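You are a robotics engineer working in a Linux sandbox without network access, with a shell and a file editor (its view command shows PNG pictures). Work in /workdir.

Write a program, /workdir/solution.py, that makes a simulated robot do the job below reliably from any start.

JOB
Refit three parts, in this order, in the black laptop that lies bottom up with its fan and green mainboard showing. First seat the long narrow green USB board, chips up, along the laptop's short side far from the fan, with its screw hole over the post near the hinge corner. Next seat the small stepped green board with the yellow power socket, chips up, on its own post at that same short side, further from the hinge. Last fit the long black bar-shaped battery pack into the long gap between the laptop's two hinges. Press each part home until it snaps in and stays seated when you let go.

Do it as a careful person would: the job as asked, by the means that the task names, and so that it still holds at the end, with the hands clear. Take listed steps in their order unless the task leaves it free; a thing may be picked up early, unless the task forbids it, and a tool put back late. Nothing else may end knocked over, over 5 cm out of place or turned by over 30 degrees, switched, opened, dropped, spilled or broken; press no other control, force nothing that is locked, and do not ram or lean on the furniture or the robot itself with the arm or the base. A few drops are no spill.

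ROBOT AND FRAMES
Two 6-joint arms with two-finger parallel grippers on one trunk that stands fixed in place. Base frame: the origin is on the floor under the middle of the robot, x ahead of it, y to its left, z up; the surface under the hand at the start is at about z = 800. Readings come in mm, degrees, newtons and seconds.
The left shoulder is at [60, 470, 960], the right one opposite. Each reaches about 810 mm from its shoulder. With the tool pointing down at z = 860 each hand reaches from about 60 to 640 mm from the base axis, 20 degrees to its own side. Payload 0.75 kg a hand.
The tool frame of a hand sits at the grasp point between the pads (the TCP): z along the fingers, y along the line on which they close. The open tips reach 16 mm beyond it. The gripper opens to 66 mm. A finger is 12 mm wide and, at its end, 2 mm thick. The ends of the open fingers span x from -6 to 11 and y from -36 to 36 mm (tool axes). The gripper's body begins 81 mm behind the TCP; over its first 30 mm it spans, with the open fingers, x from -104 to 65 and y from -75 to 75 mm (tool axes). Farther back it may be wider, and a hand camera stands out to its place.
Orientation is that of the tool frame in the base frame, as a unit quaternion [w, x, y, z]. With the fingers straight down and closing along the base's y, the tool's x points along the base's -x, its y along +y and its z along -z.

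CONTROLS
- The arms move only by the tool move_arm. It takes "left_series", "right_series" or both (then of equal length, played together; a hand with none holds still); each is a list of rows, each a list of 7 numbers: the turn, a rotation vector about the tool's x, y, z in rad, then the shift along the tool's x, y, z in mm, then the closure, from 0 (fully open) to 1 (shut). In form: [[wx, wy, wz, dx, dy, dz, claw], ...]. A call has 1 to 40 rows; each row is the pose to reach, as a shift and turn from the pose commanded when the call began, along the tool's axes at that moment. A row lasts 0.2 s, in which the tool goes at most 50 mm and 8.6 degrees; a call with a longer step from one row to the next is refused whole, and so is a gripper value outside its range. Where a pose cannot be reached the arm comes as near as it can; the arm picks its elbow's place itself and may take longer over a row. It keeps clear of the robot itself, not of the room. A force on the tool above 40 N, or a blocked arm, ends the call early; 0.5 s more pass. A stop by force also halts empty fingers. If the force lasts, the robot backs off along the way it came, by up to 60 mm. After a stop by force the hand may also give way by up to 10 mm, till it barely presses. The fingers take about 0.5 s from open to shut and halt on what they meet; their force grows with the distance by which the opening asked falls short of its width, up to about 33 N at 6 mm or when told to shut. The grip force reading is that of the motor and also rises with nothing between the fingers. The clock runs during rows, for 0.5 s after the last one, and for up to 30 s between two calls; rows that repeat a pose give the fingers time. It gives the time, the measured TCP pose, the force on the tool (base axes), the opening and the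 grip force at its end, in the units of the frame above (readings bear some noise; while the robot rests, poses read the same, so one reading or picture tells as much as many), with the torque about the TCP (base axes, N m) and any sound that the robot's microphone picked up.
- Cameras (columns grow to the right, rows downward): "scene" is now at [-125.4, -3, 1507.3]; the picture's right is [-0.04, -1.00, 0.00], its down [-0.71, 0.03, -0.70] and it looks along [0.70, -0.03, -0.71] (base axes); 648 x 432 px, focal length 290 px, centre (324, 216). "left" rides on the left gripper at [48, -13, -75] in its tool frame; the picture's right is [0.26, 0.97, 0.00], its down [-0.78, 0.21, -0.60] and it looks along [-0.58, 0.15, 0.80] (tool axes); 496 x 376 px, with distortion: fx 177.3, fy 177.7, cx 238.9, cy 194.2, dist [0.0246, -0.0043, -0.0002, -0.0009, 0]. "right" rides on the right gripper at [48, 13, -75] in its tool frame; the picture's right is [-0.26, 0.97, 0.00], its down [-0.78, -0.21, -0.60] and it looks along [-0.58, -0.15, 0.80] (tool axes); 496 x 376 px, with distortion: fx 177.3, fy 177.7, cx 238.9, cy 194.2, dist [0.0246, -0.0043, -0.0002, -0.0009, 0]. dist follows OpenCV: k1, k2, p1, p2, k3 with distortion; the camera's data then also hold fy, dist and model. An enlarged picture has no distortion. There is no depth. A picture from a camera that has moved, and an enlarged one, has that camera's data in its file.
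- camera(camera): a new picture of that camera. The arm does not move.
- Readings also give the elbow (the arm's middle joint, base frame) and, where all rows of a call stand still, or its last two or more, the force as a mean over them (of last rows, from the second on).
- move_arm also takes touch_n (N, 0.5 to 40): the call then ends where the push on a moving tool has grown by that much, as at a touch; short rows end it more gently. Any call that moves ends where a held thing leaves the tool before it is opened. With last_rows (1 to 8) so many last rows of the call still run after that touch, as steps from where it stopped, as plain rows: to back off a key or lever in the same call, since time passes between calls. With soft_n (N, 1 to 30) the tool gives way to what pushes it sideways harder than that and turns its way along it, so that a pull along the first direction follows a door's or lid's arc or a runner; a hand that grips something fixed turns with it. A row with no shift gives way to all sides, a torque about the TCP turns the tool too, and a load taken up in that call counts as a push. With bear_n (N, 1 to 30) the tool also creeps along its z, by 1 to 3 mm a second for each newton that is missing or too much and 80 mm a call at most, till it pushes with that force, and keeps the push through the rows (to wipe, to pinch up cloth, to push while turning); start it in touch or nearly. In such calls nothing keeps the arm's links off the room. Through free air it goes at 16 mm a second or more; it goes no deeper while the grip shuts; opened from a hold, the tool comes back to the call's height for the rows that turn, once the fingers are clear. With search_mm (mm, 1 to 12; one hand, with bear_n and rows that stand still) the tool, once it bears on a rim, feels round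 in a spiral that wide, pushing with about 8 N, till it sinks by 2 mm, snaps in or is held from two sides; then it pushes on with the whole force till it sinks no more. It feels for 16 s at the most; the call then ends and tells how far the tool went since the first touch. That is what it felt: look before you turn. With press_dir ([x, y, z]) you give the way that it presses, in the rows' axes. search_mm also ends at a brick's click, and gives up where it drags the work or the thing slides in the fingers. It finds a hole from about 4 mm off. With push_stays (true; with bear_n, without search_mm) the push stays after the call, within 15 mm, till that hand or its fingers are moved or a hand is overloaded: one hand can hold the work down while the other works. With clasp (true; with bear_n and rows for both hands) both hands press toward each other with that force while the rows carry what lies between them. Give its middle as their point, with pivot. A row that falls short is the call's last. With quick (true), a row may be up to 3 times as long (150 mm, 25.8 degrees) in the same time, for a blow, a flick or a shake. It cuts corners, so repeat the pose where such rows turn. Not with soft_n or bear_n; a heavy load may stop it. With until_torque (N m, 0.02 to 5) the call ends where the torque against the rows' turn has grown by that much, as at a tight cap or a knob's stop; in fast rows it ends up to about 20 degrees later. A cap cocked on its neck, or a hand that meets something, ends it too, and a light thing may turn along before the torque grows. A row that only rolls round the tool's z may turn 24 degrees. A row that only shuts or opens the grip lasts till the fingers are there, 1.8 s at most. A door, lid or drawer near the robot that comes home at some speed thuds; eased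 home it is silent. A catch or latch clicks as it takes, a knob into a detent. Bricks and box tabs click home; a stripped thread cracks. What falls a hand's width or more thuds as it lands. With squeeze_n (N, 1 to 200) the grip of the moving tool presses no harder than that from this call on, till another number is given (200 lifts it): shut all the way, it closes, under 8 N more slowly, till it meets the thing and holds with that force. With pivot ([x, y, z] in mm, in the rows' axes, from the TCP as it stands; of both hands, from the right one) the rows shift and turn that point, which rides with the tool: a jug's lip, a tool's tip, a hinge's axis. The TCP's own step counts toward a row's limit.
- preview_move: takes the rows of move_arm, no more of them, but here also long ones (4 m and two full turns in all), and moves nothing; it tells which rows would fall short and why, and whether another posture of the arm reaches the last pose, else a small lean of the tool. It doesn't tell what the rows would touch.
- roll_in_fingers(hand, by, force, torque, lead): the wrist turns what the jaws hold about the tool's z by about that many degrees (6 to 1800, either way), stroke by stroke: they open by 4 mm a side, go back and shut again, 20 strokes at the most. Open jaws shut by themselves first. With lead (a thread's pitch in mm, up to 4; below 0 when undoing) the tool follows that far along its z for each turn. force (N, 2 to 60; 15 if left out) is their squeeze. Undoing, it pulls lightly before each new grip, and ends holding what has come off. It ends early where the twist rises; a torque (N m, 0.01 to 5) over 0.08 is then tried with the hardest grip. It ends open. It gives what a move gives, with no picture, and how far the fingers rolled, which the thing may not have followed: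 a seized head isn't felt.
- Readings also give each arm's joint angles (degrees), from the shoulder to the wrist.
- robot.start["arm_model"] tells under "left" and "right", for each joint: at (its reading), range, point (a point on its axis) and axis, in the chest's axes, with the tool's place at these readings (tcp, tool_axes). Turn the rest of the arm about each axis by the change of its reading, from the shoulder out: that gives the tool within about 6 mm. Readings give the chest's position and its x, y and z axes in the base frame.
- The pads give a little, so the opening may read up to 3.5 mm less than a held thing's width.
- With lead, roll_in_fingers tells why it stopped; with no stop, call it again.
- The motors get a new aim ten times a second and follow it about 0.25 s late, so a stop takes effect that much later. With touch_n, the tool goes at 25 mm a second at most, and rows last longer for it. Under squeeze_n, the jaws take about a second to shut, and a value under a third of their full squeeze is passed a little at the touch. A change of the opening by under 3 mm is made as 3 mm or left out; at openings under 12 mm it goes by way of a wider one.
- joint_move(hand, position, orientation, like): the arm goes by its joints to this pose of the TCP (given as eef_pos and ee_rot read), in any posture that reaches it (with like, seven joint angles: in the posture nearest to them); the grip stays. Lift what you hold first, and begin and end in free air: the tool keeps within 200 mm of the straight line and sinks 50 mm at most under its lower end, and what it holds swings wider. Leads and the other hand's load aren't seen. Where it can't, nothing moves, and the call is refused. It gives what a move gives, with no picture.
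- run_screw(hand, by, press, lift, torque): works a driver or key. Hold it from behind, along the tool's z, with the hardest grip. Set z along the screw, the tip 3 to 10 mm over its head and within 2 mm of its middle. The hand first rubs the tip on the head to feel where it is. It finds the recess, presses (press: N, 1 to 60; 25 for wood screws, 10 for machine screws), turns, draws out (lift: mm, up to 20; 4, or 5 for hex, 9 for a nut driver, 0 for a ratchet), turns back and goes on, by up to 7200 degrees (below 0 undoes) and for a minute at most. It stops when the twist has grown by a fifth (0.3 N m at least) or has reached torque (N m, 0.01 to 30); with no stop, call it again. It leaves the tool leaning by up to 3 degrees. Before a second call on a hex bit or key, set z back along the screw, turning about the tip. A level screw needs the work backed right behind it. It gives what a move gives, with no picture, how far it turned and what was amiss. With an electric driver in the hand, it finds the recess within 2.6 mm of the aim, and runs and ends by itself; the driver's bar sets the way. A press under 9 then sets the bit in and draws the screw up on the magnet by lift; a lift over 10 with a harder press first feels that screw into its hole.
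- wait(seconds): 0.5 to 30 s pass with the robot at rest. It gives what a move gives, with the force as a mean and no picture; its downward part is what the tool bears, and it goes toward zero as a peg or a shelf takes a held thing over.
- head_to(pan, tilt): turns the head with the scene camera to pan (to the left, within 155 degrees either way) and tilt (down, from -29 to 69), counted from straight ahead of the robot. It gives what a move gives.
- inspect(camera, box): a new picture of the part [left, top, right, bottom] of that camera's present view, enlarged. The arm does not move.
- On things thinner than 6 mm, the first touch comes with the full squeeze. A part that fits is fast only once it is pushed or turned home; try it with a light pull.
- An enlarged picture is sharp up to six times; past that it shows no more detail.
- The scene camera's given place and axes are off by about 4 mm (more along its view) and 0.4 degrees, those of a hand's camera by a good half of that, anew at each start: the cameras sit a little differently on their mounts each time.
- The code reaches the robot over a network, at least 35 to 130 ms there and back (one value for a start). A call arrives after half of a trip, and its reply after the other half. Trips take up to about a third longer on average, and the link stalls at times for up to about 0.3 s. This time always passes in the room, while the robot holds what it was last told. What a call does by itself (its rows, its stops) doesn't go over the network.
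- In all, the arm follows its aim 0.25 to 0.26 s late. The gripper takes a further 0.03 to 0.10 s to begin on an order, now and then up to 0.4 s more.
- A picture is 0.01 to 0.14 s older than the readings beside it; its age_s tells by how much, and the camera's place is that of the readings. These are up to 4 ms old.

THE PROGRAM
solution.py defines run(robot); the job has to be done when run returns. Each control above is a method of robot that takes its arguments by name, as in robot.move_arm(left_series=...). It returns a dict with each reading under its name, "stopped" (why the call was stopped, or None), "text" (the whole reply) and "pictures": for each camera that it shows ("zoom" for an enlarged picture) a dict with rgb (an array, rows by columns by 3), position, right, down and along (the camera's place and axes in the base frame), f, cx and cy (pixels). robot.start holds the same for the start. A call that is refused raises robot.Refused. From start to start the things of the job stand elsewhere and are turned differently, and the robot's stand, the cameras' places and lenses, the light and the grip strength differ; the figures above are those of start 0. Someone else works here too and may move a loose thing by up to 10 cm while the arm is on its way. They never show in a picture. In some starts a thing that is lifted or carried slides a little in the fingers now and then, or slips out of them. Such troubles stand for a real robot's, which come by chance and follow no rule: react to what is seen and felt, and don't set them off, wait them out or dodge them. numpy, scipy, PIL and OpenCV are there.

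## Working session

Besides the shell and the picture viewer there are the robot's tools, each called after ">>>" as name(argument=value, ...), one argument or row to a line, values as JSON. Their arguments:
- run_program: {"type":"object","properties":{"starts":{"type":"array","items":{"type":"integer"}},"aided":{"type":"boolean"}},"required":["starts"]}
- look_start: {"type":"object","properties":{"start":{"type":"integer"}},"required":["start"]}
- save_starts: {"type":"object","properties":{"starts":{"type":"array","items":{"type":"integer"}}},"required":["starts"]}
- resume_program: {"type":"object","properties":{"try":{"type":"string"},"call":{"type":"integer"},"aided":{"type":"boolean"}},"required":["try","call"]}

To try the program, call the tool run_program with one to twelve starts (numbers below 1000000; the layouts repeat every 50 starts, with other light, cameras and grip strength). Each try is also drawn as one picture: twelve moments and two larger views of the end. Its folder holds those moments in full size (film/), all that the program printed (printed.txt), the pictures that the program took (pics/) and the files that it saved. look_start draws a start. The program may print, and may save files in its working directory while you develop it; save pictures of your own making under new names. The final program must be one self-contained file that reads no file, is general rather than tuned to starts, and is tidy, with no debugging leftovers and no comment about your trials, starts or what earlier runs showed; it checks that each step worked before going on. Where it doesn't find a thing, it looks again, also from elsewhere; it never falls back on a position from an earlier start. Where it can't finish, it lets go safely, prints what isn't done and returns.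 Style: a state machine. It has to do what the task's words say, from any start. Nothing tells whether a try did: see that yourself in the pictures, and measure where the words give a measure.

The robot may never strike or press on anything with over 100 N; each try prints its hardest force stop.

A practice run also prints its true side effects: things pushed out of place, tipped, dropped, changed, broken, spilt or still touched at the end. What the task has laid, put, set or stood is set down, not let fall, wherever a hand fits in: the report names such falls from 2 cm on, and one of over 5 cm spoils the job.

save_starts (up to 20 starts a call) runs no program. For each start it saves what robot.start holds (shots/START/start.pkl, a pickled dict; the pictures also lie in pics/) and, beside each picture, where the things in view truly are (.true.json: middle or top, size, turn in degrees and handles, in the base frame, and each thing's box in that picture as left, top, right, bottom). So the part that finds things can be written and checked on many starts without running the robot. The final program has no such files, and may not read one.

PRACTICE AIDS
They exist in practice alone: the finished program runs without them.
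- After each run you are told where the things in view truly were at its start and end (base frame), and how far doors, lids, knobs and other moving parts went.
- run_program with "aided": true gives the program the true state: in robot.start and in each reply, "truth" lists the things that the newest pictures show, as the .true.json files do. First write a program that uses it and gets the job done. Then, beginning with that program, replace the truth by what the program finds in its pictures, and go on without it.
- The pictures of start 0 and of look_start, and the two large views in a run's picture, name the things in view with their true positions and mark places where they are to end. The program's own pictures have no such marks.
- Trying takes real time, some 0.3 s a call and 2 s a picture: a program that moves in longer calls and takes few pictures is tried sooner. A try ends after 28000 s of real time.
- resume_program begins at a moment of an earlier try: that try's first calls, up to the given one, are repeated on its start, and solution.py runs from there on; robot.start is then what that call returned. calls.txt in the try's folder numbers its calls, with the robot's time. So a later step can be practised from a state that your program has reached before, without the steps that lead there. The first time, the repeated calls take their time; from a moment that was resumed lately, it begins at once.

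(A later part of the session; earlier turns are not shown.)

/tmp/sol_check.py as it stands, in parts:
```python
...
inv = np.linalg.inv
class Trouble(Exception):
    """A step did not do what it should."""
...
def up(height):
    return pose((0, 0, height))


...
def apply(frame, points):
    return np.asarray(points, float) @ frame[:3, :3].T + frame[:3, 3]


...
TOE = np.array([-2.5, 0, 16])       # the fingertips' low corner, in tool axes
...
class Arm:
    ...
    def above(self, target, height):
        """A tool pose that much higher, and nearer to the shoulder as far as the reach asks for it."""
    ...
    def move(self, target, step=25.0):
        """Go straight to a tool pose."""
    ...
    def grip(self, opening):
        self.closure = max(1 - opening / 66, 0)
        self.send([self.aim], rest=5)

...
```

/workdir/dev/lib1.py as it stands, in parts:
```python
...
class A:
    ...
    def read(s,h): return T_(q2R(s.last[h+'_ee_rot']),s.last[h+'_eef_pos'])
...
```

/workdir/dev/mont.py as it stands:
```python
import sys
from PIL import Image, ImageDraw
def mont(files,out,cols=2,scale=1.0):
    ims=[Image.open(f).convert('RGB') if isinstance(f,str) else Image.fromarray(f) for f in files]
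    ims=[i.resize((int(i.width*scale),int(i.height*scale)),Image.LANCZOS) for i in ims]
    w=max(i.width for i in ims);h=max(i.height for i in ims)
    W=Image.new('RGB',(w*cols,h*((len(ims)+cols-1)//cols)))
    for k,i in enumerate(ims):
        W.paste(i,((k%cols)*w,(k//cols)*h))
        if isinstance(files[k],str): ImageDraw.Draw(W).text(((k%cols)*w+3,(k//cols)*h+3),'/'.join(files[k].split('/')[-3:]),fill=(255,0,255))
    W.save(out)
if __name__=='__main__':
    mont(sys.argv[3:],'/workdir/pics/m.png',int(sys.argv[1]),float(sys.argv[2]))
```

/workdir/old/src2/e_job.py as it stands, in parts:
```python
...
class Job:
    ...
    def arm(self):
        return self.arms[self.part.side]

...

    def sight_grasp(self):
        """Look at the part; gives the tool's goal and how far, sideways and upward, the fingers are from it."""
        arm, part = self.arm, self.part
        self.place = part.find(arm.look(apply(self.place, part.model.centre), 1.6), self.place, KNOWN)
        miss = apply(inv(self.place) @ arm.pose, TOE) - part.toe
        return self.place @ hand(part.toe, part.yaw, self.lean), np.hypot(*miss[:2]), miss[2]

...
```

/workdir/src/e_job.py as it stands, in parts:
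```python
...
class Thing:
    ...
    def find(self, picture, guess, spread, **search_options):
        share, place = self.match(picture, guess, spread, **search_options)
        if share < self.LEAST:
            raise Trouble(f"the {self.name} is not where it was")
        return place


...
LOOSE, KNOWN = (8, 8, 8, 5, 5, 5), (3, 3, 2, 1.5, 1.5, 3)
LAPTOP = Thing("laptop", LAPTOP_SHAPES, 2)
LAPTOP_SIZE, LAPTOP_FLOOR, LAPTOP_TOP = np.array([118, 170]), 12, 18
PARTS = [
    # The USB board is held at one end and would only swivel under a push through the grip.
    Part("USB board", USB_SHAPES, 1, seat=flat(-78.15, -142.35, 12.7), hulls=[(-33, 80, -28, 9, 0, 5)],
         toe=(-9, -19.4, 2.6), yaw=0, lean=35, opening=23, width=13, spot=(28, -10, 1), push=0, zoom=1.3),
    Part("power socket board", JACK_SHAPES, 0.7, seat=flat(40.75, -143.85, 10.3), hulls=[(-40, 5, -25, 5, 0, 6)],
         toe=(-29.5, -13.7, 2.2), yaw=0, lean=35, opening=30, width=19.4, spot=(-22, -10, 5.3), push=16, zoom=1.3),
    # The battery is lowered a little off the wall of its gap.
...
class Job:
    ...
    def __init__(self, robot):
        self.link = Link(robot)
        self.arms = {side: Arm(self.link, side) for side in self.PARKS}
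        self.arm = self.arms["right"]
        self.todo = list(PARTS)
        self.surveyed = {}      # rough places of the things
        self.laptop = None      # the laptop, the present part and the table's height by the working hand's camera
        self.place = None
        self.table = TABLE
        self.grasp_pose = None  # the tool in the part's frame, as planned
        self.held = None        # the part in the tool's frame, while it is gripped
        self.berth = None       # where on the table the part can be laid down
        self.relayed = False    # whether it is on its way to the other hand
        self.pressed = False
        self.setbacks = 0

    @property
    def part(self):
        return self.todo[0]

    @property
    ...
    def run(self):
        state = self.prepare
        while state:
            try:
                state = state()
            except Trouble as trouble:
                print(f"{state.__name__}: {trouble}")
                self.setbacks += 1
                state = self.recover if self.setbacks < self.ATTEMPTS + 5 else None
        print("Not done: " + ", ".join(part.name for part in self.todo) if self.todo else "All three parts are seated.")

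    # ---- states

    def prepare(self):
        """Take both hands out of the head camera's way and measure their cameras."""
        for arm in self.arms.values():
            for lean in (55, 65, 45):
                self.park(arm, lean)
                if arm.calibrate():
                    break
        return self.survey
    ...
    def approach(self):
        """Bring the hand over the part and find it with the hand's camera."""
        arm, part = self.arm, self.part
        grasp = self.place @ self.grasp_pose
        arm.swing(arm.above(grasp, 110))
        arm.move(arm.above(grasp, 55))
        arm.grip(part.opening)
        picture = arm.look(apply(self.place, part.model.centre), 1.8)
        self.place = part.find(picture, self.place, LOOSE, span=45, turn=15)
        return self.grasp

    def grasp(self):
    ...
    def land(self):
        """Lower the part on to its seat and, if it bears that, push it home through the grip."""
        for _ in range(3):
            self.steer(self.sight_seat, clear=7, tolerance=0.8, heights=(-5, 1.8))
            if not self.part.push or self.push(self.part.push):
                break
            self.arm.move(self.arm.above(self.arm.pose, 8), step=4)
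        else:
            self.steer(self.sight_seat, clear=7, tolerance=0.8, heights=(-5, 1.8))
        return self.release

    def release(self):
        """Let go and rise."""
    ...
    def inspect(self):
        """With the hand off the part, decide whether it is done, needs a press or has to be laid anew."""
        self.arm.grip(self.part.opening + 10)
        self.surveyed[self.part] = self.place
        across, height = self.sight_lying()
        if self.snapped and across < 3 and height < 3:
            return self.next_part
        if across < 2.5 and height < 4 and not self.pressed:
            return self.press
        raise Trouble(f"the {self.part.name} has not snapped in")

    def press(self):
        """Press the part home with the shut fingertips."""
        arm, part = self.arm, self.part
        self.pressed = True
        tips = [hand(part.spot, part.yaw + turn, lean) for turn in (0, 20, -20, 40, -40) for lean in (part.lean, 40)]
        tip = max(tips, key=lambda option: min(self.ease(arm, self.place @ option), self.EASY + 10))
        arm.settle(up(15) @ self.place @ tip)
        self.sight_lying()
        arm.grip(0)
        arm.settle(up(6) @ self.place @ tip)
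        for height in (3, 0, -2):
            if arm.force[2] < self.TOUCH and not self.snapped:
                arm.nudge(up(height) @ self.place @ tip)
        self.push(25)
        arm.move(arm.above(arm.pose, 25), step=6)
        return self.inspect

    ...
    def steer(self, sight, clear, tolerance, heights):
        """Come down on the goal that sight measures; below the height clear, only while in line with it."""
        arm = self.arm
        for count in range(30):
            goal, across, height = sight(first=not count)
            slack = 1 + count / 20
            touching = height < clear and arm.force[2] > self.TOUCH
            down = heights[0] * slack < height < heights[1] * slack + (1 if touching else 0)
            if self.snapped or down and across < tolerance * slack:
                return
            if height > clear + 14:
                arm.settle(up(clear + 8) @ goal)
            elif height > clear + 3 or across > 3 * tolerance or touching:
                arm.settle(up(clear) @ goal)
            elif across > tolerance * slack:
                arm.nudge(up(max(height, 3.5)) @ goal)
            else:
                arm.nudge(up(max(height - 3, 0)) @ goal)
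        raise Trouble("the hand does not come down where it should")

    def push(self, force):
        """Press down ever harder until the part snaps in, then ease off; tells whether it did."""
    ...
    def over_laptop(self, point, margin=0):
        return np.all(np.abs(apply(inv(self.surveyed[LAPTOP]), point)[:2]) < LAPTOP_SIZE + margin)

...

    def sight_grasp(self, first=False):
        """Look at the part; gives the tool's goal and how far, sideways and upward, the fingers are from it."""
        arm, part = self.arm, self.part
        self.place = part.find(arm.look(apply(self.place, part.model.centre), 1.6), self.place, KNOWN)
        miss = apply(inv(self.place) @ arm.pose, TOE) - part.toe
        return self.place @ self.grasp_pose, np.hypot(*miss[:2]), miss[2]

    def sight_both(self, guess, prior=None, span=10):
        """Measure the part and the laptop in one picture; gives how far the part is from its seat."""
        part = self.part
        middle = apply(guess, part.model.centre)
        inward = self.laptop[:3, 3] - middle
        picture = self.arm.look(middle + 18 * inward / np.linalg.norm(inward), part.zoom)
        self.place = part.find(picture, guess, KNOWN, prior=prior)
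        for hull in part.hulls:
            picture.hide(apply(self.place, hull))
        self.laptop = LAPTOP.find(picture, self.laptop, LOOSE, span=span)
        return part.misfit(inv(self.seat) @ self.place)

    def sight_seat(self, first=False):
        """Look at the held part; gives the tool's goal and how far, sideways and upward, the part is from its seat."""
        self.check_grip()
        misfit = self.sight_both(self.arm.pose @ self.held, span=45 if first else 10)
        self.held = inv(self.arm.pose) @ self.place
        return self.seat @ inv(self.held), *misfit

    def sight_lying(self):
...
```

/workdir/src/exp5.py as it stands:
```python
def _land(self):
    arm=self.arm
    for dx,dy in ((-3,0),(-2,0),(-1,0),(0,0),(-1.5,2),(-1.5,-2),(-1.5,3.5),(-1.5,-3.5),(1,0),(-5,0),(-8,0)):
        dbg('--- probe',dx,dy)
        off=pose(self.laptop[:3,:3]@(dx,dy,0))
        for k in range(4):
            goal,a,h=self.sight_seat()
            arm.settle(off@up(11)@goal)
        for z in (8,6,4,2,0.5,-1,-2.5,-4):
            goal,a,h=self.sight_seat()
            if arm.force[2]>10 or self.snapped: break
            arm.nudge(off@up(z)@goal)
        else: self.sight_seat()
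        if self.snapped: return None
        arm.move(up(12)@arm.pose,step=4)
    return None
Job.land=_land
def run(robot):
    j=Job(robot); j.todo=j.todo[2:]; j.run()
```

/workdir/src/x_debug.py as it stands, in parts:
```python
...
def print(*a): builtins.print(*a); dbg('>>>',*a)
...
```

```bash
cd /workdir && ./lg 022 15 "land.*jack" "PROBE jack .0, 1.6" | grep -v search | sed 's/ mis [0-9.]*//' | cut -c1-110; echo ...;  ./lg 022 15 "PROBE jack .0.8, -0.6" "approach.*bat" | grep -v search | sed 's/ mis [0-9.]*//' | cut -c1-110
```

```text
== land 395.9 jack
210 s 0.80 0.80 [0.1 0.3 8.5] [-0.1 -0.1 0.1] toe [-29.7 -13.8 -0.9] F [5.41 6.27 -8.32] 19.5
211 s 0.81*4 0.79 [-0.6 -0 5.8] [1.7 0.7 0.2] toe [-29.5 -14 -1] F [-4.01 -5.17 4.81] 19.5
212 s 0.81 0.78 [-0.3 0.4 6] [0.6 -0.2 0.7] toe [-29.6 -14 -0.9] F [-8.4 -11.41 7.75] 19.5
213 s 0.82 0.79 [0.2 0.7 6.1] [-0.3 -0.8 0.6] toe [-29.6 -13.9 -0.9] F [-4.97 -5.29 8.88] 19.5
214 s 0.81 0.79 [0.3 0.6 6.1] [-0.2 -0.9 0] toe [-29.6 -13.9 -0.9] F [-7.84 -9.14 9.18] 19.5
215 s 0.82 0.78 [-0.7 0.2 7] [0.3 -0.2 0.2] toe [-29.5 -13.9 -1] F [-0.25 -0.62 0.31] 19.5
216 s 0.82 0.78 [0.2 0.4 6.1] [0.4 -0.7 0.3] toe [-29.6 -14 -0.9] F [-3.64 -4.49 7.63] 19.5
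217 s 0.82 0.78 [0.2 0.5 6.1] [0.4 -0.7 0.2] toe [-29.6 -14 -1] F [-2.4 -1.76 9.33] 19.5
218 s 0.83 0.79 [-0.3 -0.1 7.9] [0.6 -0.2 -0.2] toe [-29.6 -14 -1] F [-8.22 -11.2 0.22] 19.5
219 s 0.81 0.78 [0.1 0.4 6.1] [0.6 -0.5 0.2] toe [-29.6 -14 -0.9] F [-3.4 -3.67 8.54] 19.5
220 s 0.81 0.79 [0.4 0.6 6.1] [0.6 -0.6 0.1] toe [-29.6 -14 -0.9] F [-3.26 -3.4 10.27] 19.5
221 s 0.80 0.79 [0.1 -0.7 7.1] [-0.9 -0.6 -0.4] toe [-29.7 -13.9 -0.8] F [-8.99 -13.55 0.61] 19.5
222 s 0.80 0.77*10 [-0.1 0.8 4.1] [0.4 0.4 0.2] toe [-29.6 -14 -0.9] F [3.81 6.62 0.95] 19.5
223 s 0.80 0.77*10 [-0.2 0.7 1.2] [-0.5 0.2 -0] toe [-29.6 -13.9 -0.8] F [-4.01 -3.48 8.76] 19.5
 push 4 F [-0.04 1.42 13.19] [497.8 -58.9 809.9]
 push 7 F [-2.52 -3.61 14.96] [497.7 -58.9 809.9]
 push 10 F [3.03 4.2 18.29] [497.7 -59 809.8]
 push 13 F [-0.12 0.97 20.54] [497.7 -59 809.7]
 push 16 F [0.94 2.69 23.4] [497.7 -59 809.7]
 push 2 F [-1.73 -0.34 11.95] [497.7 -59 809.9]
224 s 0.78 0.77*10 [-0.3 0.7 1.8] [-1 0.2 -0.1] toe [-29.7 -13.8 -0.7] F [4.94 5.18 -10.91] 19.6
 push 4 F [4.6 5.02 -7.33] [495.1 -59.8 811.2]
 push 7 F [5.54 6.31 -4.43] [494.9 -59.9 811.3]
 push 10 F [5.16 5.22 -1.83] [494.7 -60 811.4]
 push 13 F [9.28 11.01 0.84] [494.5 -60 811.3]
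 push 16 F [5.18 5.33 3.05] [494.3 -60.1 810.8]
 push 2 F [0.86 1.94 -7.67] [494.5 -60.2 811.2]
225 s 0.79 0.77*10 [-0.4 0.8 2.6] [-1.7 0.6 0.3] toe [-29.7 -13.8 -0.7] F [2.84 3.55 -12.7] 19.6
226 s 0.83 0.78 [-1.7 0.8 4] [0.8 0.8 0.5] toe [-29.6 -13.9 -0.9] F [14.62 20.79 -7.53] 19.6
227 s 0.81 0.78*10 [-1.3 0.9 3.5] [0.8 -0 0.6] toe [-29.6 -14 -0.9] F [0.8 1.93 4.53] 19.5
228 s 0.81 0.77*10 [-1 0.9 3.9] [1.3 -0.2 0.6] toe [-29.6 -14.1 -0.9] F [-1.87 0.3 -0.68] 19.5
229 s 0.80 0.78*10 [-0.5 0.8 3.1] [-0.6 -0.3 -0.2] toe [-29.6 -13.9 -0.9] F [-10.38 -13.25 3.94] 19.6
230 s 0.79 0.77*10 [-0.3 0.7 1.3] [-0.8 0.4 -0.1] toe [-29.6 -13.9 -0.8] F [-0.85 2.23 -0.9] 19.6
 push 4 F [6.22 11.97 2.75] [493 -60.6 810.2]
 push 7 F [3.8 8.97 4.65] [492.9 -60.6 810.1]
 push 10 F [3.66 7.84 7.62] [493 -60.6 810]
 push 13 F [5.01 9.15 9.21] [492.9 -60.6 810]
 push 16 F [10.4 17.28 13.42] [493 -60.5 809.9]
 push 2 F [-3.05 -1.07 0.32] [492.9 -60.6 810.1]
231 s 0.81 0.79 [2.1 -1.6 8.7] [-0.6 0.6 -0.7] toe [-29.7 -13.8 -0.9] F [1.05 2.08 -8.82] 19.5
232 s 0.79 0.78 [0 -1 6.7] [-0.4 0.5 -0] toe [-29.6 -13.8 -1] F [-1.24 -3.04 -1.47] 19.5
233 s 0.80 0.78*10 [-0.3 -0.8 6.6] [-0.6 0.5 -0.1] toe [-29.7 -13.8 -1] F [-3.11 -4.12 -0.76] 19.5
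234 s 0.79 0.79 [0.6 -0.4 5.8] [-0.1 -0.1 -0] toe [-29.7 -13.8 -1] F [7.73 12.02 3.1] 19.5
235 s 0.79 0.79 [0.7 -0.3 5.7] [-0 -0.2 -0] toe [-29.7 -13.8 -0.9] F [-2.79 -3.15 8.92] 19.5
236 s 0.81 0.80 [1.1 0.5 5.8] [0.5 -0.2 0] toe [-29.7 -13.8 -1] F [-0.83 0.26 10.23] 19.5
237 s 0.80 0.79 [-0.3 -0.5 6] [0.1 0.4 -0] toe [-29.6 -13.8 -0.9] F [8.17 10.62 -6.55] 19.5
238 s 0.81 0.79 [0.6 0.3 5.8] [1.6 0.4 0.1] toe [-29.6 -13.9 -1.1] F [-6.29 -7.98 8.67] 19.5
239 s 0.79 0.78*10 [-0.3 0.7 1.2] [0.2 -0.5 0.4] toe [-29.7 -13.9 -0.7] F [-0.42 -1.67 5.93] 19.6
== release 471.1 jack
== inspect 475.5 jack
240 s 0.88 0.82 [0.2 -0.2 1.2] [-0.1 -2.4 -2] toe [-29.8 -16.4 22.5] F [2.14 2.36 -8.51] 39.6
== press 477.5 jack
241 s 0.88 0.82 [0.2 -0.2 1.1] [-0 -2.2 -2] toe [-22.3 -11 20.3] F [2.39 4.17 -0.42] 39.6
 push 4 F [-1.74 -0.31 10.85] [500.5 -58 815.6]
 !! 497.3 move_arm ['heard: snap'] snap None
 push 7 F [-0.43 3.53 15.15] [500.1 -58.3 814.8]
 push 2 F [-3.18 -2.66 9.5] [500.5 -57.9 815.2]
== inspect 500.7 jack
242 s 0.86 0.82 [-0 0.1 -0] [-0.3 -0.4 -1.8] toe [-21.4 -8.5 33.7] F [3.35 4.93 -7.46] 40.0
== next_part 502.7 jack
== plan 504.5 bat
plan left lean 25 False [119, 100]
== approach 513.1 bat
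== grasp 521.9 bat
244 g 0.79 [-3.4 -6.1 57.8] [1.4 2.4 1.1] F [-0.37 -1.33 4.62] 36.0
245 g 0.85*4 [-0.7 2.1 17.3] [0.3 0.3 0.2] F [1.5 -1.86 6.07] 36.0
246 g 0.84 [0.1 1.2 8.2] [0 -0 -0.1] F [-7.95 8.39 4.09] 36.0
247 g 0.85 [-1.1 0.7 4.7] [-0.1 -0.6 -0.1] F [-5.21 6.56 4.37] 36.0
248 g 0.85 [0.1 -0.1 1.6] [-0.1 -0.3 -0.3] F [-5.62 4.1 5.01] 36.0
249 g 0.84 [-0 0.8 -0.5] [-0.2 -0.6 0.1] F [-5.4 5.76 4.3] 36.0
250 g 0.84 [-0.2 0.8 -0.6] [-0.1 -0.6 0.1] F [-3.32 4.17 4.12] 18.9
== carry 531.5 bat
251 s 0.84 0.91*4 [1.5 -4.4 26.8] [0.2 3.1 1.1] toe [-0.1 -4.3 7.4] F [-11.27 11 -1.18] 18.9
252 s 0.83 0.90 [-0.7 2.2 7.2] [0.4 0.4 -0.1] toe [-0 -4.2 7.4] F [1.24 -1.42 -4.27] 18.9
253 s 0.84 0.90 [-0.7 1.1 7.7] [-0.1 0.5 -0.1] toe [-0 -4.2 7.4] F [-2.29 2.65 -3.78] 18.9
254 s 0.83 0.89 [-0.9 -0.2 8.7] [-0 0.4 -0.4] toe [0 -4.3 7.4] F [2.62 -1.75 -3.6] 18.8
255 s 0.82 0.89 [-0.5 0.1 6] [0.1 0.5 -0.4] toe [0 -4.2 7.4] F [-5.57 5.81 1.7] 18.8
256 s 0.83 0.89 [-0.7 0.3 4.9] [0.3 0.7 -0.5] toe [0 -4.2 7.4] F [-4.94 4.9 1.89] 18.8
257 s 0.82 0.90 [0.5 0.1 2.9] [0.2 0.1 -0] toe [-0 -4.3 7.3] F [9.33 -6.64 -0.5] 18.8
258 s 0.83 0.88 [0.3 -0.1 2.9] [0.2 0.2 0] toe [-0 -4.3 7.2] F [-1.64 4 3.5] 18.8
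259 s 0.83 0.88 [0.4 -0 1.4] [0.2 0.8 0.1] toe [-0.1 -4.3 7.1] F [-6.33 7.04 4.47] 18.8
 push 4 F [-2.58 5.04 8.8] [375.6 97.9 810.7]
 push 7 F [2.41 -1 12.29] [375.6 97.8 810.6]
 push 10 F [1.05 1.12 14.53] [375.5 97.9 810.5]
 !! 558.1 move_arm ['heard: snap'] snap None
 push 13 F [1.39 0.01 14.05] [375.6 98.1 809.8]
 push 2 F [-2.05 2.65 5.56] [375.7 98.1 809.8]
260 s 0.82 0.88 [0.8 -0 0.1] [0.2 0.9 0.2] toe [-0 -4.3 7.1] F [-2.05 2.65 5.56] 18.8
PROBE bat (-1, 0) [0.4 -0 1.4] [0.2 0.8 0.1] 5.56 True [0.8 -0 0.1]
>>> Not done: bat
end 571.6
...
PROBE jack (0.8, -0.6) [0.3 0.6 1.2] [-0.1 0.1 0.1] 8.59 False [0.3 0.6 1.1]
== land 395.9 jack
210 s 0.80 0.80 [0.1 0.3 8.5] [-0.1 -0.1 0.1] toe [-29.7 -13.8 -0.9] F [5.41 6.27 -8.32] 19.5
211 s 0.81*4 0.79 [-0.6 -0 5.8] [1.7 0.7 0.2] toe [-29.5 -14 -1] F [-4.01 -5.17 4.81] 19.5
212 s 0.81 0.78 [-0.3 0.4 6] [0.6 -0.2 0.7] toe [-29.6 -14 -0.9] F [-8.4 -11.41 7.75] 19.5
213 s 0.82 0.79 [0.2 0.7 6.1] [-0.3 -0.8 0.6] toe [-29.6 -13.9 -0.9] F [-4.97 -5.29 8.88] 19.5
214 s 0.81 0.79 [0.3 0.6 6.1] [-0.2 -0.9 0] toe [-29.6 -13.9 -0.9] F [-7.84 -9.14 9.18] 19.5
215 s 0.82 0.78 [-0.7 0.2 7] [0.3 -0.2 0.2] toe [-29.5 -13.9 -1] F [-0.25 -0.62 0.31] 19.5
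216 s 0.82 0.78 [0.2 0.4 6.1] [0.4 -0.7 0.3] toe [-29.6 -14 -0.9] F [-3.64 -4.49 7.63] 19.5
217 s 0.82 0.78 [0.2 0.5 6.1] [0.4 -0.7 0.2] toe [-29.6 -14 -1] F [-2.4 -1.76 9.33] 19.5
218 s 0.83 0.79 [-0.3 -0.1 7.9] [0.6 -0.2 -0.2] toe [-29.6 -14 -1] F [-8.22 -11.2 0.22] 19.5
219 s 0.81 0.78 [0.1 0.4 6.1] [0.6 -0.5 0.2] toe [-29.6 -14 -0.9] F [-3.4 -3.67 8.54] 19.5
220 s 0.81 0.79 [0.4 0.6 6.1] [0.6 -0.6 0.1] toe [-29.6 -14 -0.9] F [-3.26 -3.4 10.27] 19.5
221 s 0.80 0.79 [0.1 -0.7 7.1] [-0.9 -0.6 -0.4] toe [-29.7 -13.9 -0.8] F [-8.99 -13.55 0.61] 19.5
222 s 0.80 0.77*10 [-0.1 0.8 4.1] [0.4 0.4 0.2] toe [-29.6 -14 -0.9] F [3.81 6.62 0.95] 19.5
223 s 0.80 0.77*10 [-0.2 0.7 1.2] [-0.5 0.2 -0] toe [-29.6 -13.9 -0.8] F [-4.01 -3.48 8.76] 19.5
 push 4 F [-0.04 1.42 13.19] [497.8 -58.9 809.9]
 push 7 F [-2.52 -3.61 14.96] [497.7 -58.9 809.9]
 push 10 F [3.03 4.2 18.29] [497.7 -59 809.8]
 push 13 F [-0.12 0.97 20.54] [497.7 -59 809.7]
 push 16 F [0.94 2.69 23.4] [497.7 -59 809.7]
 push 2 F [-1.73 -0.34 11.95] [497.7 -59 809.9]
224 s 0.78 0.77*10 [-0.3 0.7 1.8] [-1 0.2 -0.1] toe [-29.7 -13.8 -0.7] F [4.94 5.18 -10.91] 19.6
 push 4 F [4.6 5.02 -7.33] [495.1 -59.8 811.2]
 push 7 F [5.54 6.31 -4.43] [494.9 -59.9 811.3]
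 push 10 F [5.16 5.22 -1.83] [494.7 -60 811.4]
 push 13 F [9.28 11.01 0.84] [494.5 -60 811.3]
 push 16 F [5.18 5.33 3.05] [494.3 -60.1 810.8]
 push 2 F [0.86 1.94 -7.67] [494.5 -60.2 811.2]
225 s 0.79 0.77*10 [-0.4 0.8 2.6] [-1.7 0.6 0.3] toe [-29.7 -13.8 -0.7] F [2.84 3.55 -12.7] 19.6
226 s 0.83 0.78 [-1.7 0.8 4] [0.8 0.8 0.5] toe [-29.6 -13.9 -0.9] F [14.62 20.79 -7.53] 19.6
227 s 0.81 0.78*10 [-1.3 0.9 3.5] [0.8 -0 0.6] toe [-29.6 -14 -0.9] F [0.8 1.93 4.53] 19.5
228 s 0.81 0.77*10 [-1 0.9 3.9] [1.3 -0.2 0.6] toe [-29.6 -14.1 -0.9] F [-1.87 0.3 -0.68] 19.5
229 s 0.80 0.78*10 [-0.5 0.8 3.1] [-0.6 -0.3 -0.2] toe [-29.6 -13.9 -0.9] F [-10.38 -13.25 3.94] 19.6
230 s 0.79 0.77*10 [-0.3 0.7 1.3] [-0.8 0.4 -0.1] toe [-29.6 -13.9 -0.8] F [-0.85 2.23 -0.9] 19.6
 push 4 F [6.22 11.97 2.75] [493 -60.6 810.2]
 push 7 F [3.8 8.97 4.65] [492.9 -60.6 810.1]
 push 10 F [3.66 7.84 7.62] [493 -60.6 810]
 push 13 F [5.01 9.15 9.21] [492.9 -60.6 810]
 push 16 F [10.4 17.28 13.42] [493 -60.5 809.9]
 push 2 F [-3.05 -1.07 0.32] [492.9 -60.6 810.1]
231 s 0.81 0.79 [2.1 -1.6 8.7] [-0.6 0.6 -0.7] toe [-29.7 -13.8 -0.9] F [1.05 2.08 -8.82] 19.5
232 s 0.79 0.78 [0 -1 6.7] [-0.4 0.5 -0] toe [-29.6 -13.8 -1] F [-1.24 -3.04 -1.47] 19.5
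233 s 0.80 0.78*10 [-0.3 -0.8 6.6] [-0.6 0.5 -0.1] toe [-29.7 -13.8 -1] F [-3.11 -4.12 -0.76] 19.5
234 s 0.79 0.79 [0.6 -0.4 5.8] [-0.1 -0.1 -0] toe [-29.7 -13.8 -1] F [7.73 12.02 3.1] 19.5
235 s 0.79 0.79 [0.7 -0.3 5.7] [-0 -0.2 -0] toe [-29.7 -13.8 -0.9] F [-2.79 -3.15 8.92] 19.5
236 s 0.81 0.80 [1.1 0.5 5.8] [0.5 -0.2 0] toe [-29.7 -13.8 -1] F [-0.83 0.26 10.23] 19.5
237 s 0.80 0.79 [-0.3 -0.5 6] [0.1 0.4 -0] toe [-29.6 -13.8 -0.9] F [8.17 10.62 -6.55] 19.5
238 s 0.81 0.79 [0.6 0.3 5.8] [1.6 0.4 0.1] toe [-29.6 -13.9 -1.1] F [-6.29 -7.98 8.67] 19.5
239 s 0.79 0.78*10 [-0.3 0.7 1.2] [0.2 -0.5 0.4] toe [-29.7 -13.9 -0.7] F [-0.42 -1.67 5.93] 19.6
== release 471.1 jack
== inspect 475.5 jack
240 s 0.88 0.82 [0.2 -0.2 1.2] [-0.1 -2.4 -2] toe [-29.8 -16.4 22.5] F [2.14 2.36 -8.51] 39.6
== press 477.5 jack
241 s 0.88 0.82 [0.2 -0.2 1.1] [-0 -2.2 -2] toe [-22.3 -11 20.3] F [2.39 4.17 -0.42] 39.6
 push 4 F [-1.74 -0.31 10.85] [500.5 -58 815.6]
 !! 497.3 move_arm ['heard: snap'] snap None
 push 7 F [-0.43 3.53 15.15] [500.1 -58.3 814.8]
 push 2 F [-3.18 -2.66 9.5] [500.5 -57.9 815.2]
== inspect 500.7 jack
242 s 0.86 0.82 [-0 0.1 -0] [-0.3 -0.4 -1.8] toe [-21.4 -8.5 33.7] F [3.35 4.93 -7.46] 40.0
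== next_part 502.7 jack
== plan 504.5 bat
plan left lean 25 False [119, 100]
```

```bash
cd /workdir && python3 - <<'E'
p='/workdir/src/e_job.py'; s=open(p).read()
def rep(a,b,n=1):
    global s
    assert s.count(a)>=1,a
    s=s.replace(a,b)
rep("LAPTOP_SIZE, LAPTOP_FLOOR, LAPTOP_TOP = np.array([118, 170]), 12, 18","LAPTOP_SIZE, LAPTOP_FLOOR, LAPTOP_RIM, LAPTOP_TOP = np.array([118, 170]), 12, 15.5, 18")
rep("    # The USB board is held at one end and would only swivel under a push through the grip.\n","    # The boards sit so near the laptop's rim that the fingers have to let go of them before the press.\n")
rep("toe=(-29.5, -13.7, 2.2), yaw=0, lean=35, opening=30, width=19.4, spot=(-22, -10, 5.3), push=16","toe=(-29.5, -13.7, 2.9), yaw=0, lean=35, opening=30, width=19.4, spot=(-22, -10, 5.3), push=0")
rep('''        self.place = part.find(picture, self.place, LOOSE, span=45, turn=15)
        return self.grasp
''','''        self.place = part.find(picture, self.place, LOOSE, span=45, turn=15)
        return self.inspect if self.over_laptop(apply(self.place, part.model.centre)) else self.grasp
''')
rep('''        arm, part = self.arm, self.part
        self.steer(self.sight_grasp,''','''        arm, part = self.arm, self.part
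        arm.grip(part.opening)
        self.steer(self.sight_grasp,''')
rep('''        arm.move(arm.above(grasp, 55))
        arm.grip(part.opening)
''','''        arm.move(arm.above(grasp, 55))
        arm.grip(part.opening + 20)
''')
old=s[s.index("        for _ in range(3):\n            self.steer(self.sight_seat"):s.index("        return self.release\n\n    def release")]
rep(old,'''        self.pressed = False
        for tries_left in (2, 1, 0):
            self.steer(self.sight_seat, clear=6, tolerance=0.8, heights=(-5, 1.5 if not self.part.push else 2.0))
            if not self.part.push or self.push(self.part.push) or not tries_left:
                break
            self.arm.move(self.arm.above(self.arm.pose, 8), step=4)
''')
old=s[s.index("        if self.snapped and across < 3 and height < 3:"):s.index("    def press(self):")]
rep(old,'''        if self.snapped:
            if across > 3 or height > 3:
                raise Trouble(f"the {self.part.name} was heard to snap in but is not seen in its seat")
            return self.next_part
        if across < 2.5 and height < 4 and not self.pressed:
            return self.press
        self.set_back(f"the {self.part.name} has to be laid anew")
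        return self.grasp if self.setbacks < self.ATTEMPTS else self.finish

''')
rep('''                print(f"{state.__name__}: {trouble}")
                self.setbacks += 1
''','''                self.set_back(f"{state.__name__}: {trouble}")
''')
rep('''    # ---- states
''','''    def set_back(self, reason):
        print(reason)
        self.setbacks += 1

    # ---- states
''')
rep("sight(first=not count)","sight()")
rep("def sight_grasp(self, first=False)","def sight_grasp(self)")
rep("def sight_seat(self, first=False)","def sight_seat(self)")
rep("def sight_both(self, guess, prior=None, span=10)","def sight_both(self, guess, prior=None)")
rep("LOOSE, span=span)\n        return part.misfit","LOOSE, span=45)\n        return part.misfit")
rep('''        misfit = self.sight_both(self.arm.pose @ self.held, span=45 if first else 10)
        self.held = inv(self.arm.pose) @ self.place
        return self.seat @ inv(self.held), *misfit
''','''        across, height = self.sight_both(self.arm.pose @ self.held)
        self.held = inv(self.arm.pose) @ self.place
        short = max(LAPTOP_RIM - apply(self.part.seat @ inv(self.held), TOE)[2], 0)     # the fingertips stay over the rim
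        return up(short) @ self.seat @ inv(self.held), across, height - short
''')
open(p,'w').write(s)
E
./mk src/x_debug.py
```

```text
(no output)
```

>>> run_program(
  starts=[16,18,5,4,11,12],
)

```text
start 16: the program ran to its end; ended at 264 s after 193 calls; force stops 0; side effects: none; picture: runs/023_start16/film.png
truly, at the start (base frame, mm): opened laptop middle [539.0, 162.0, 814.0], turned -88.0 degrees; laptop battery pack middle [383.0, 200.0, 809.0], turned -90.0 degrees; usb board middle [510.0, -99.0, 803.0], turned -90.0 degrees; cooling fan middle [502.0, 272.0, 814.0], turned to -0.0 degrees (shut 0.0, open 360.0); laptop lid middle [548.0, 162.0, 803.0], turned to -0.0 degrees (shut 0.0, open 135.0); clock battery middle [586.0, 327.0, 819.0], turned -88.0 degrees; power jack board middle [628.0, -92.0, 803.0], turned -90.0 degrees
truly, at the end (base frame, mm): opened laptop middle [539.0, 162.0, 814.0], turned -88.0 degrees; cooling fan middle [502.0, 272.0, 814.0], turned to 0.0 degrees (shut 0.0, open 360.0); clock battery middle [586.0, 327.0, 819.0], turned -88.0 degrees; laptop battery pack middle [383.0, 200.0, 809.0], turned -90.0 degrees; laptop lid middle [548.0, 162.0, 803.0], turned to -0.0 degrees (shut 0.0, open 135.0); black aerial plug middle [548.0, 116.0, 811.0], turned -64.0 degrees; grey aerial plug middle [556.0, 113.0, 811.0], turned -57.0 degrees; power jack board middle [628.0, -92.0, 803.0], turned -90.0 degrees; wireless card middle [712.0, -248.0, 801.0], turned -78.0 degrees; black aerial lead middle [542.0, 63.0, 811.0]; usb board middle [482.0, 20.0, 818.0], turned -85.0 degrees; grey aerial lead middle [548.0, 61.0, 811.0]
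truly, parts that move: cooling fan turns from 0 (shut) to 360 (open) degrees: -0 at the start, -0 to -0 on the way, 0 at the end; laptop lid turns from 0 (shut) to 135 (open) degrees: -0 at the start, -0 to -0 on the way, -0 at the end; right top drawer slides from 0 (shut) to 340 (open) mm: 0 at the start, 0 to 0 on the way, 0 at the end
carry: the right arm was stopped: stopped in row 9 (right hand): the held thing left the tool; the commanded pose is now the measured one
approach: the USB board is not where it was
approach: the USB board is not where it was
approach: the USB board is not where it was
approach: the USB board is not where it was
approach: the USB board is not where it was
approach: the USB board is not where it was
approach: the USB board is not where it was
approach: the USB board is not where it was
approach: the USB board is not where it was
Not done: USB board, power socket board, battery pack

start 18: the program ran to its end; ended at 299 s after 240 calls; force stops 0; side effects: none; picture: runs/023_start18/film.png
truly, at the start (base frame, mm): opened laptop middle [548.0, 153.0, 814.0], turned -96.0 degrees; laptop battery pack middle [383.0, 200.0, 809.0], turned -90.0 degrees; cooling fan middle [526.0, 267.0, 814.0], turned to -0.0 degrees (shut 0.0, open 360.0); usb board middle [510.0, -99.0, 803.0], turned -90.0 degrees; laptop lid middle [556.0, 152.0, 803.0], turned to -0.0 degrees (shut 0.0, open 135.0); clock battery middle [616.0, 311.0, 819.0], turned -96.0 degrees; power jack board middle [628.0, -92.0, 803.0], turned -90.0 degrees
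truly, at the end (base frame, mm): opened laptop middle [548.0, 153.0, 814.0], turned -96.0 degrees; cooling fan middle [526.0, 267.0, 814.0], turned to -0.0 degrees (shut 0.0, open 360.0); clock battery middle [616.0, 311.0, 819.0], turned -96.0 degrees; laptop battery pack middle [448.0, 163.0, 816.0], turned -96.0 degrees; laptop lid middle [556.0, 152.0, 803.0], turned to -0.0 degrees (shut 0.0, open 135.0); black aerial plug middle [551.0, 106.0, 811.0], turned -71.0 degrees; wireless card middle [712.0, -248.0, 801.0], turned -78.0 degrees; grey aerial plug middle [558.0, 102.0, 811.0], turned -64.0 degrees; usb board middle [478.0, 8.0, 815.0], turned -95.0 degrees; power jack board middle [556.0, -2.0, 814.0], turned -94.0 degrees; black aerial lead middle [538.0, 55.0, 811.0]; grey aerial lead middle [543.0, 52.0, 811.0]
truly, parts that move: cooling fan turns from 0 (shut) to 360 (open) degrees: -0 at the start, -0 to -0 on the way, -0 at the end; laptop lid turns from 0 (shut) to 135 (open) degrees: -0 at the start, -0 to -0 on the way, -0 at the end; right top drawer slides from 0 (shut) to 340 (open) mm: 0 at the start, 0 to 0 on the way, 0 at the end
All three parts are seated.

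start 5: the program ran to its end; ended at 235 s after 196 calls; force stops 0; side effects: none; picture: runs/023_start5/film.png
truly, at the start (base frame, mm): opened laptop middle [461.0, 73.0, 814.0], turned -101.0 degrees; laptop battery pack middle [283.0, 150.0, 809.0], turned -90.0 degrees; usb board middle [410.0, -149.0, 803.0], turned -90.0 degrees; cooling fan middle [449.0, 189.0, 814.0], turned to -0.0 degrees (shut 0.0, open 360.0); laptop lid middle [469.0, 71.0, 803.0], turned to -0.0 degrees (shut 0.0, open 135.0); power jack board middle [529.0, -142.0, 803.0], turned -90.0 degrees; clock battery middle [543.0, 224.0, 819.0], turned -101.0 degrees; wireless card middle [612.0, -298.0, 801.0], turned -78.0 degrees
truly, at the end (base frame, mm): opened laptop middle [460.0, 74.0, 814.0], turned -101.0 degrees; clock battery middle [542.0, 225.0, 819.0], turned -101.0 degrees; wireless card middle [612.0, -298.0, 801.0], turned -78.0 degrees; cooling fan middle [449.0, 190.0, 814.0], turned to 0.0 degrees (shut 0.0, open 360.0); power jack board middle [454.0, -81.0, 814.0], turned -102.0 degrees; usb board middle [378.0, -64.0, 815.0], turned -100.0 degrees; grey aerial lead middle [446.0, -27.0, 811.0]; black aerial lead middle [441.0, -23.0, 811.0]; laptop battery pack middle [362.0, 93.0, 816.0], turned -101.0 degrees; red tester screwdriver middle [751.0, -388.0, 811.0], turned -123.0 degrees; nylon spudger middle [557.0, 670.0, 802.0], turned -89.0 degrees; laptop lid middle [469.0, 72.0, 803.0], turned to -0.0 degrees (shut 0.0, open 135.0); dust brush middle [585.0, 675.0, 808.0], turned -86.0 degrees; grey aerial plug middle [466.0, 22.0, 811.0], turned -69.0 degrees; black aerial plug middle [459.0, 27.0, 811.0], turned -76.0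 degrees; bottom cover middle [794.0, 481.0, 843.0], turned -165.0 degrees
truly, parts that move: cooling fan turns from 0 (shut) to 360 (open) degrees: -0 at the start, -0 to -0 on the way, 0 at the end; laptop lid turns from 0 (shut) to 135 (open) degrees: -0 at the start, -0 to -0 on the way, -0 at the end; old laptop lid turns from 0 (shut) to 130 (open) degrees: -0 at the start, -0 to -0 on the way, -0 at the end; right top drawer slides from 0 (shut) to 340 (open) mm: 0 at the start, 0 to 0 on the way, 0 at the end
All three parts are seated.

start 4: the program ran to its end; ended at 210 s after 190 calls; force stops 0; side effects: none; picture: runs/023_start4/film.png
truly, at the start (base frame, mm): opened laptop middle [599.0, 88.0, 814.0], turned -78.0 degrees; usb board middle [510.0, -149.0, 803.0], turned -90.0 degrees; nylon spudger middle [657.0, 669.0, 802.0], turned -89.0 degrees; laptop battery pack middle [383.0, 150.0, 809.0], turned -90.0 degrees; dust brush middle [685.0, 675.0, 808.0], turned -86.0 degrees; left top drawer middle [520.0, 651.0, 635.0], slid to 0.0 (shut 0.0, open 360.0); power jack board middle [628.0, -142.0, 803.0], turned -90.0 degrees
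truly, at the end (base frame, mm): opened laptop middle [598.0, 88.0, 814.0], turned -78.0 degrees; cooling fan middle [542.0, 190.0, 814.0], turned to 0.0 degrees (shut 0.0, open 360.0); usb board middle [577.0, -71.0, 815.0], turned -77.0 degrees; wireless card middle [712.0, -298.0, 801.0], turned -78.0 degrees; laptop battery pack middle [500.0, 67.0, 816.0], turned -78.0 degrees; power jack board middle [654.0, -57.0, 814.0], turned -78.0 degrees; laptop lid middle [607.0, 90.0, 803.0], turned to -0.0 degrees (shut 0.0, open 135.0); black aerial lead middle [619.0, -9.0, 811.0]; grey aerial lead middle [625.0, -10.0, 811.0]; black aerial plug middle [616.0, 44.0, 811.0], turned -53.0 degrees
truly, parts that move: left top drawer slides from 0 (shut) to 360 (open) mm: 0 at the start, 0 to 0 on the way, 0 at the end; cooling fan turns from 0 (shut) to 360 (open) degrees: -0 at the start, -0 to -0 on the way, 0 at the end; laptop lid turns from 0 (shut) to 135 (open) degrees: -0 at the start, -0 to -0 on the way, -0 at the end; right top drawer slides from 0 (shut) to 340 (open) mm: 0 at the start, 0 to 0 on the way, 0 at the end
All three parts are seated.

start 11: the program ran to its end; ended at 412 s after 278 calls; force stops 0; side effects: none; picture: runs/023_start11/film.png
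truly, at the start (base frame, mm): opened laptop middle [606.0, 41.0, 814.0], turned -70.0 degrees; usb board middle [510.0, -199.0, 803.0], turned -90.0 degrees; laptop battery pack middle [383.0, 100.0, 809.0], turned -90.0 degrees; power jack board middle [629.0, -192.0, 803.0], turned -90.0 degrees; cooling fan middle [537.0, 135.0, 814.0], turned to -0.0 degrees (shut 0.0, open 360.0); black aerial lead middle [639.0, -52.0, 811.0]; grey aerial lead middle [646.0, -52.0, 811.0]; laptop lid middle [614.0, 44.0, 803.0], turned to -0.0 degrees (shut 0.0, open 135.0); clock battery middle [599.0, 213.0, 819.0], turned -70.0 degrees; wireless card middle [712.0, -348.0, 801.0], turned -78.0 degrees
truly, at the end (base frame, mm): opened laptop middle [606.0, 41.0, 814.0], turned -70.0 degrees; clock battery middle [599.0, 213.0, 819.0], turned -70.0 degrees; usb board middle [606.0, -120.0, 815.0], turned -70.0 degrees; cooling fan middle [537.0, 135.0, 814.0], turned to 0.0 degrees (shut 0.0, open 360.0); laptop battery pack middle [383.0, 100.0, 809.0], turned -90.0 degrees; wireless card middle [712.0, -348.0, 801.0], turned -78.0 degrees; nylon spudger middle [657.0, 620.0, 802.0], turned -89.0 degrees; power jack board middle [681.0, -96.0, 815.0], turned -69.0 degrees; black aerial lead middle [639.0, -52.0, 811.0]; grey aerial lead middle [646.0, -52.0, 811.0]; dust brush middle [685.0, 625.0, 808.0], turned -86.0 degrees; laptop lid middle [614.0, 44.0, 803.0], turned to -0.0 degrees (shut 0.0, open 135.0)
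truly, parts that move: cooling fan turns from 0 (shut) to 360 (open) degrees: -0 at the start, -0 to -0 on the way, 0 at the end; laptop lid turns from 0 (shut) to 135 (open) degrees: -0 at the start, -0 to -0 on the way, -0 at the end; right top drawer slides from 0 (shut) to 340 (open) mm: 0 at the start, 0 to 0 on the way, 0 at the end
press: the way is out of reach
press: the way is out of reach
press: the way is out of reach
press: the way is out of reach
press: the way is out of reach
press: the way is out of reach
press: the way is out of reach
press: the way is out of reach
press: the way is out of reach
press: the way is out of reach
Not done: power socket board, battery pack

start 12: the program ran to its end; ended at 447 s after 334 calls; force stops 0; side effects: none; picture: runs/023_start12/film.png
truly, at the start (base frame, mm): opened laptop middle [578.0, 112.0, 814.0], turned -82.0 degrees; laptop battery pack middle [383.0, 150.0, 809.0], turned -90.0 degrees; usb board middle [510.0, -149.0, 803.0], turned -90.0 degrees; cooling fan middle [530.0, 218.0, 814.0], turned to -0.0 degrees (shut 0.0, open 360.0); laptop lid middle [586.0, 113.0, 803.0], turned to -0.0 degrees (shut 0.0, open 135.0); clock battery middle [607.0, 281.0, 819.0], turned -82.0 degrees; grey aerial lead middle [597.0, 12.0, 811.0]; power jack board middle [628.0, -142.0, 803.0], turned -90.0 degrees
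truly, at the end (base frame, mm): opened laptop middle [578.0, 111.0, 814.0], turned -82.0 degrees; cooling fan middle [530.0, 217.0, 814.0], turned to 0.0 degrees (shut 0.0, open 360.0); clock battery middle [607.0, 281.0, 819.0], turned -82.0 degrees; laptop battery pack middle [383.0, 150.0, 809.0], turned -90.0 degrees; usb board middle [544.0, -46.0, 815.0], turned -82.0 degrees; wireless card middle [712.0, -298.0, 801.0], turned -78.0 degrees; laptop lid middle [586.0, 113.0, 803.0], turned to -0.0 degrees (shut 0.0, open 135.0); power jack board middle [622.0, -37.0, 815.0], turned -83.0 degrees; black aerial lead middle [591.0, 14.0, 811.0]; grey aerial lead middle [597.0, 12.0, 811.0]
truly, parts that move: cooling fan turns from 0 (shut) to 360 (open) degrees: -0 at the start, -0 to -0 on the way, 0 at the end; laptop lid turns from 0 (shut) to 135 (open) degrees: -0 at the start, -0 to -0 on the way, -0 at the end; right top drawer slides from 0 (shut) to 340 (open) mm: 0 at the start, 0 to 0 on the way, 0 at the end
carry: the right arm was stopped: stopped in row 5 (right hand): the held thing left the tool; the commanded pose is now the measured one
press: the way is out of reach
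press: the way is out of reach
press: the way is out of reach
press: the way is out of reach
press: the way is out of reach
press: the way is out of reach
press: the way is out of reach
press: the way is out of reach
the power socket board has to be laid anew
press: the way is out of reach
Not done: power socket board, battery pack
```

```bash
cd /workdir; ./lg 023 16 "== carry" | head -22 | cut -c1-140; ls runs/023_start16/v* | head -30 | xargs -n1 basename | tr '\n' ' '
```

```text
== carry 40.2 usb
 !! 45.1 move_arm ['stopped in row 9 (right hand): the held thing left the tool; the commanded pose is now the measured one'] None stopped i
>>> carry: the right arm was stopped: stopped in row 9 (right hand): the held thing left the tool; the commanded pose is now the measured on
== recover 45.1 usb
== survey 56.8 usb
spot laptop 24 [540.47 159.45 800 0 0 1.78] 0.94
 search usb 26 [0.7 0.7 0.62 0.58 0.7 0.62 0.86] off [-12.36 0.41 14.98 0.42 4.85 0.89] 0.1s
spot usb 26 [461.65 24.38 812 0 0 4.74] 0.86*7
spot jack 28 [646.17 -85.03 800 0 0 -0.03] 0.88
spot bat 30 [376.57 197.79 800 0 0 -0.35] 0.88
== plan 58.0 usb
plan right lean 35 False [65, 66]
== approach 58.0 usb
 search usb 31 [0.13 0.41 0.3 0.26 0.3 0.23 0.28 0.45 0.33 0.21] off [-3.81 -12.99 -2.33 -2.29 5.83 -3.11] 0.4s
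>>> approach: the usb is not where it was
== recover 70.9 usb
== survey 79.8 usb
spot laptop 33 [540.8 160.15 800 0 0 1.78] 0.94
 search usb 35 [0.72 0.72 0.62 0.59 0.72 0.62 0.65 0.84 0.84 0.58] off [-9.95 -1.1 11.58 0.34 4.42 0.86] 0.2s
spot usb 35 [461.85 25 812 0 0 4.71] 0.84*10
spot jack 37 [647.06 -84.88 800 0 0 0.02] 0.87
spot bat 39 [376.12 198.58 800 0 0 -0.18] 0.90
v004.jpg v006.jpg v008.jpg v010.jpg v011.jpg v012.jpg v014.jpg v015.jpg v016.jpg v017.jpg v018.jpg v019.jpg v020.jpg v021.jpg v022.jpg v024.jpg v026.jpg v028.jpg v030.jpg v031.jpg v033.jpg v035.jpg v037.jpg v039.jpg v040.jpg v042.jpg v044.jpg v046.jpg v048.jpg v049.jpg 
```

```bash
cd /workdir && python3 dev/mont.py 2 1.2 runs/023_start16/v026.jpg runs/023_start16/v031.jpg; ./lg 023 16 | grep -E "search usb" | grep -v " 0.8" | cut -c1-140 | tail -9
```

```text
 search usb 31 [0.13 0.41 0.3 0.26 0.3 0.23 0.28 0.45 0.33 0.21] off [-3.81 -12.99 -2.33 -2.29 5.83 -3.11] 0.4s
 search usb 40 [0.13 0.42 0.24 0.29 0.29 0.23 0.21 0.45 0.34 0.21] off [-4.24 -13.57 -1.59 -2.15 6.06 -3.14] 0.4s
 search usb 49 [0.11 0.37 0.3 0.25 0.3 0.26 0.19 0.45 0.33 0.18] off [-3.86 -13.05 -2.99 -1.66 5.2 -3.21] 0.3s
 search usb 58 [0.14 0.43 0.25 0.18 0.31 0.29 0.23 0.45 0.34 0.19] off [-3.64 -13.45 -1.68 -2.12 6.27 -3.25] 0.3s
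 search usb 67 [0.12 0.42 0.25 0.29 0.31 0.23 0.29 0.44 0.33 0.18] off [-3.86 -13.81 -0.73 -2.69 6.55 -3.5] 0.4s
 search usb 76 [0.1 0.42 0.25 0.29 0.31 0.24 0.29 0.44 0.34 0.22] off [-4.06 -13.37 -0.66 -2.42 6.6 -3.45] 0.4s
 search usb 85 [0.12 0.43 0.25 0.14 0.29 0.23 0.29 0.45 0.34 0.21] off [-4.02 -12.92 -1.96 -2.06 6.03 -3.05] 0.3s
 search usb 94 [0.13 0.42 0.24 0.28 0.3 0.23 0.19 0.44 0.34 0.21] off [-4.05 -13.39 -1.22 -2.42 6.27 -3.22] 0.3s
 search usb 103 [0.1 0.42 0.24 0.17 0.31 0.28 0.24 0.44 0.33 0.22] off [-4.19 -13.45 -1.46 -2.6 6.33 -3.25] 0.3s
```

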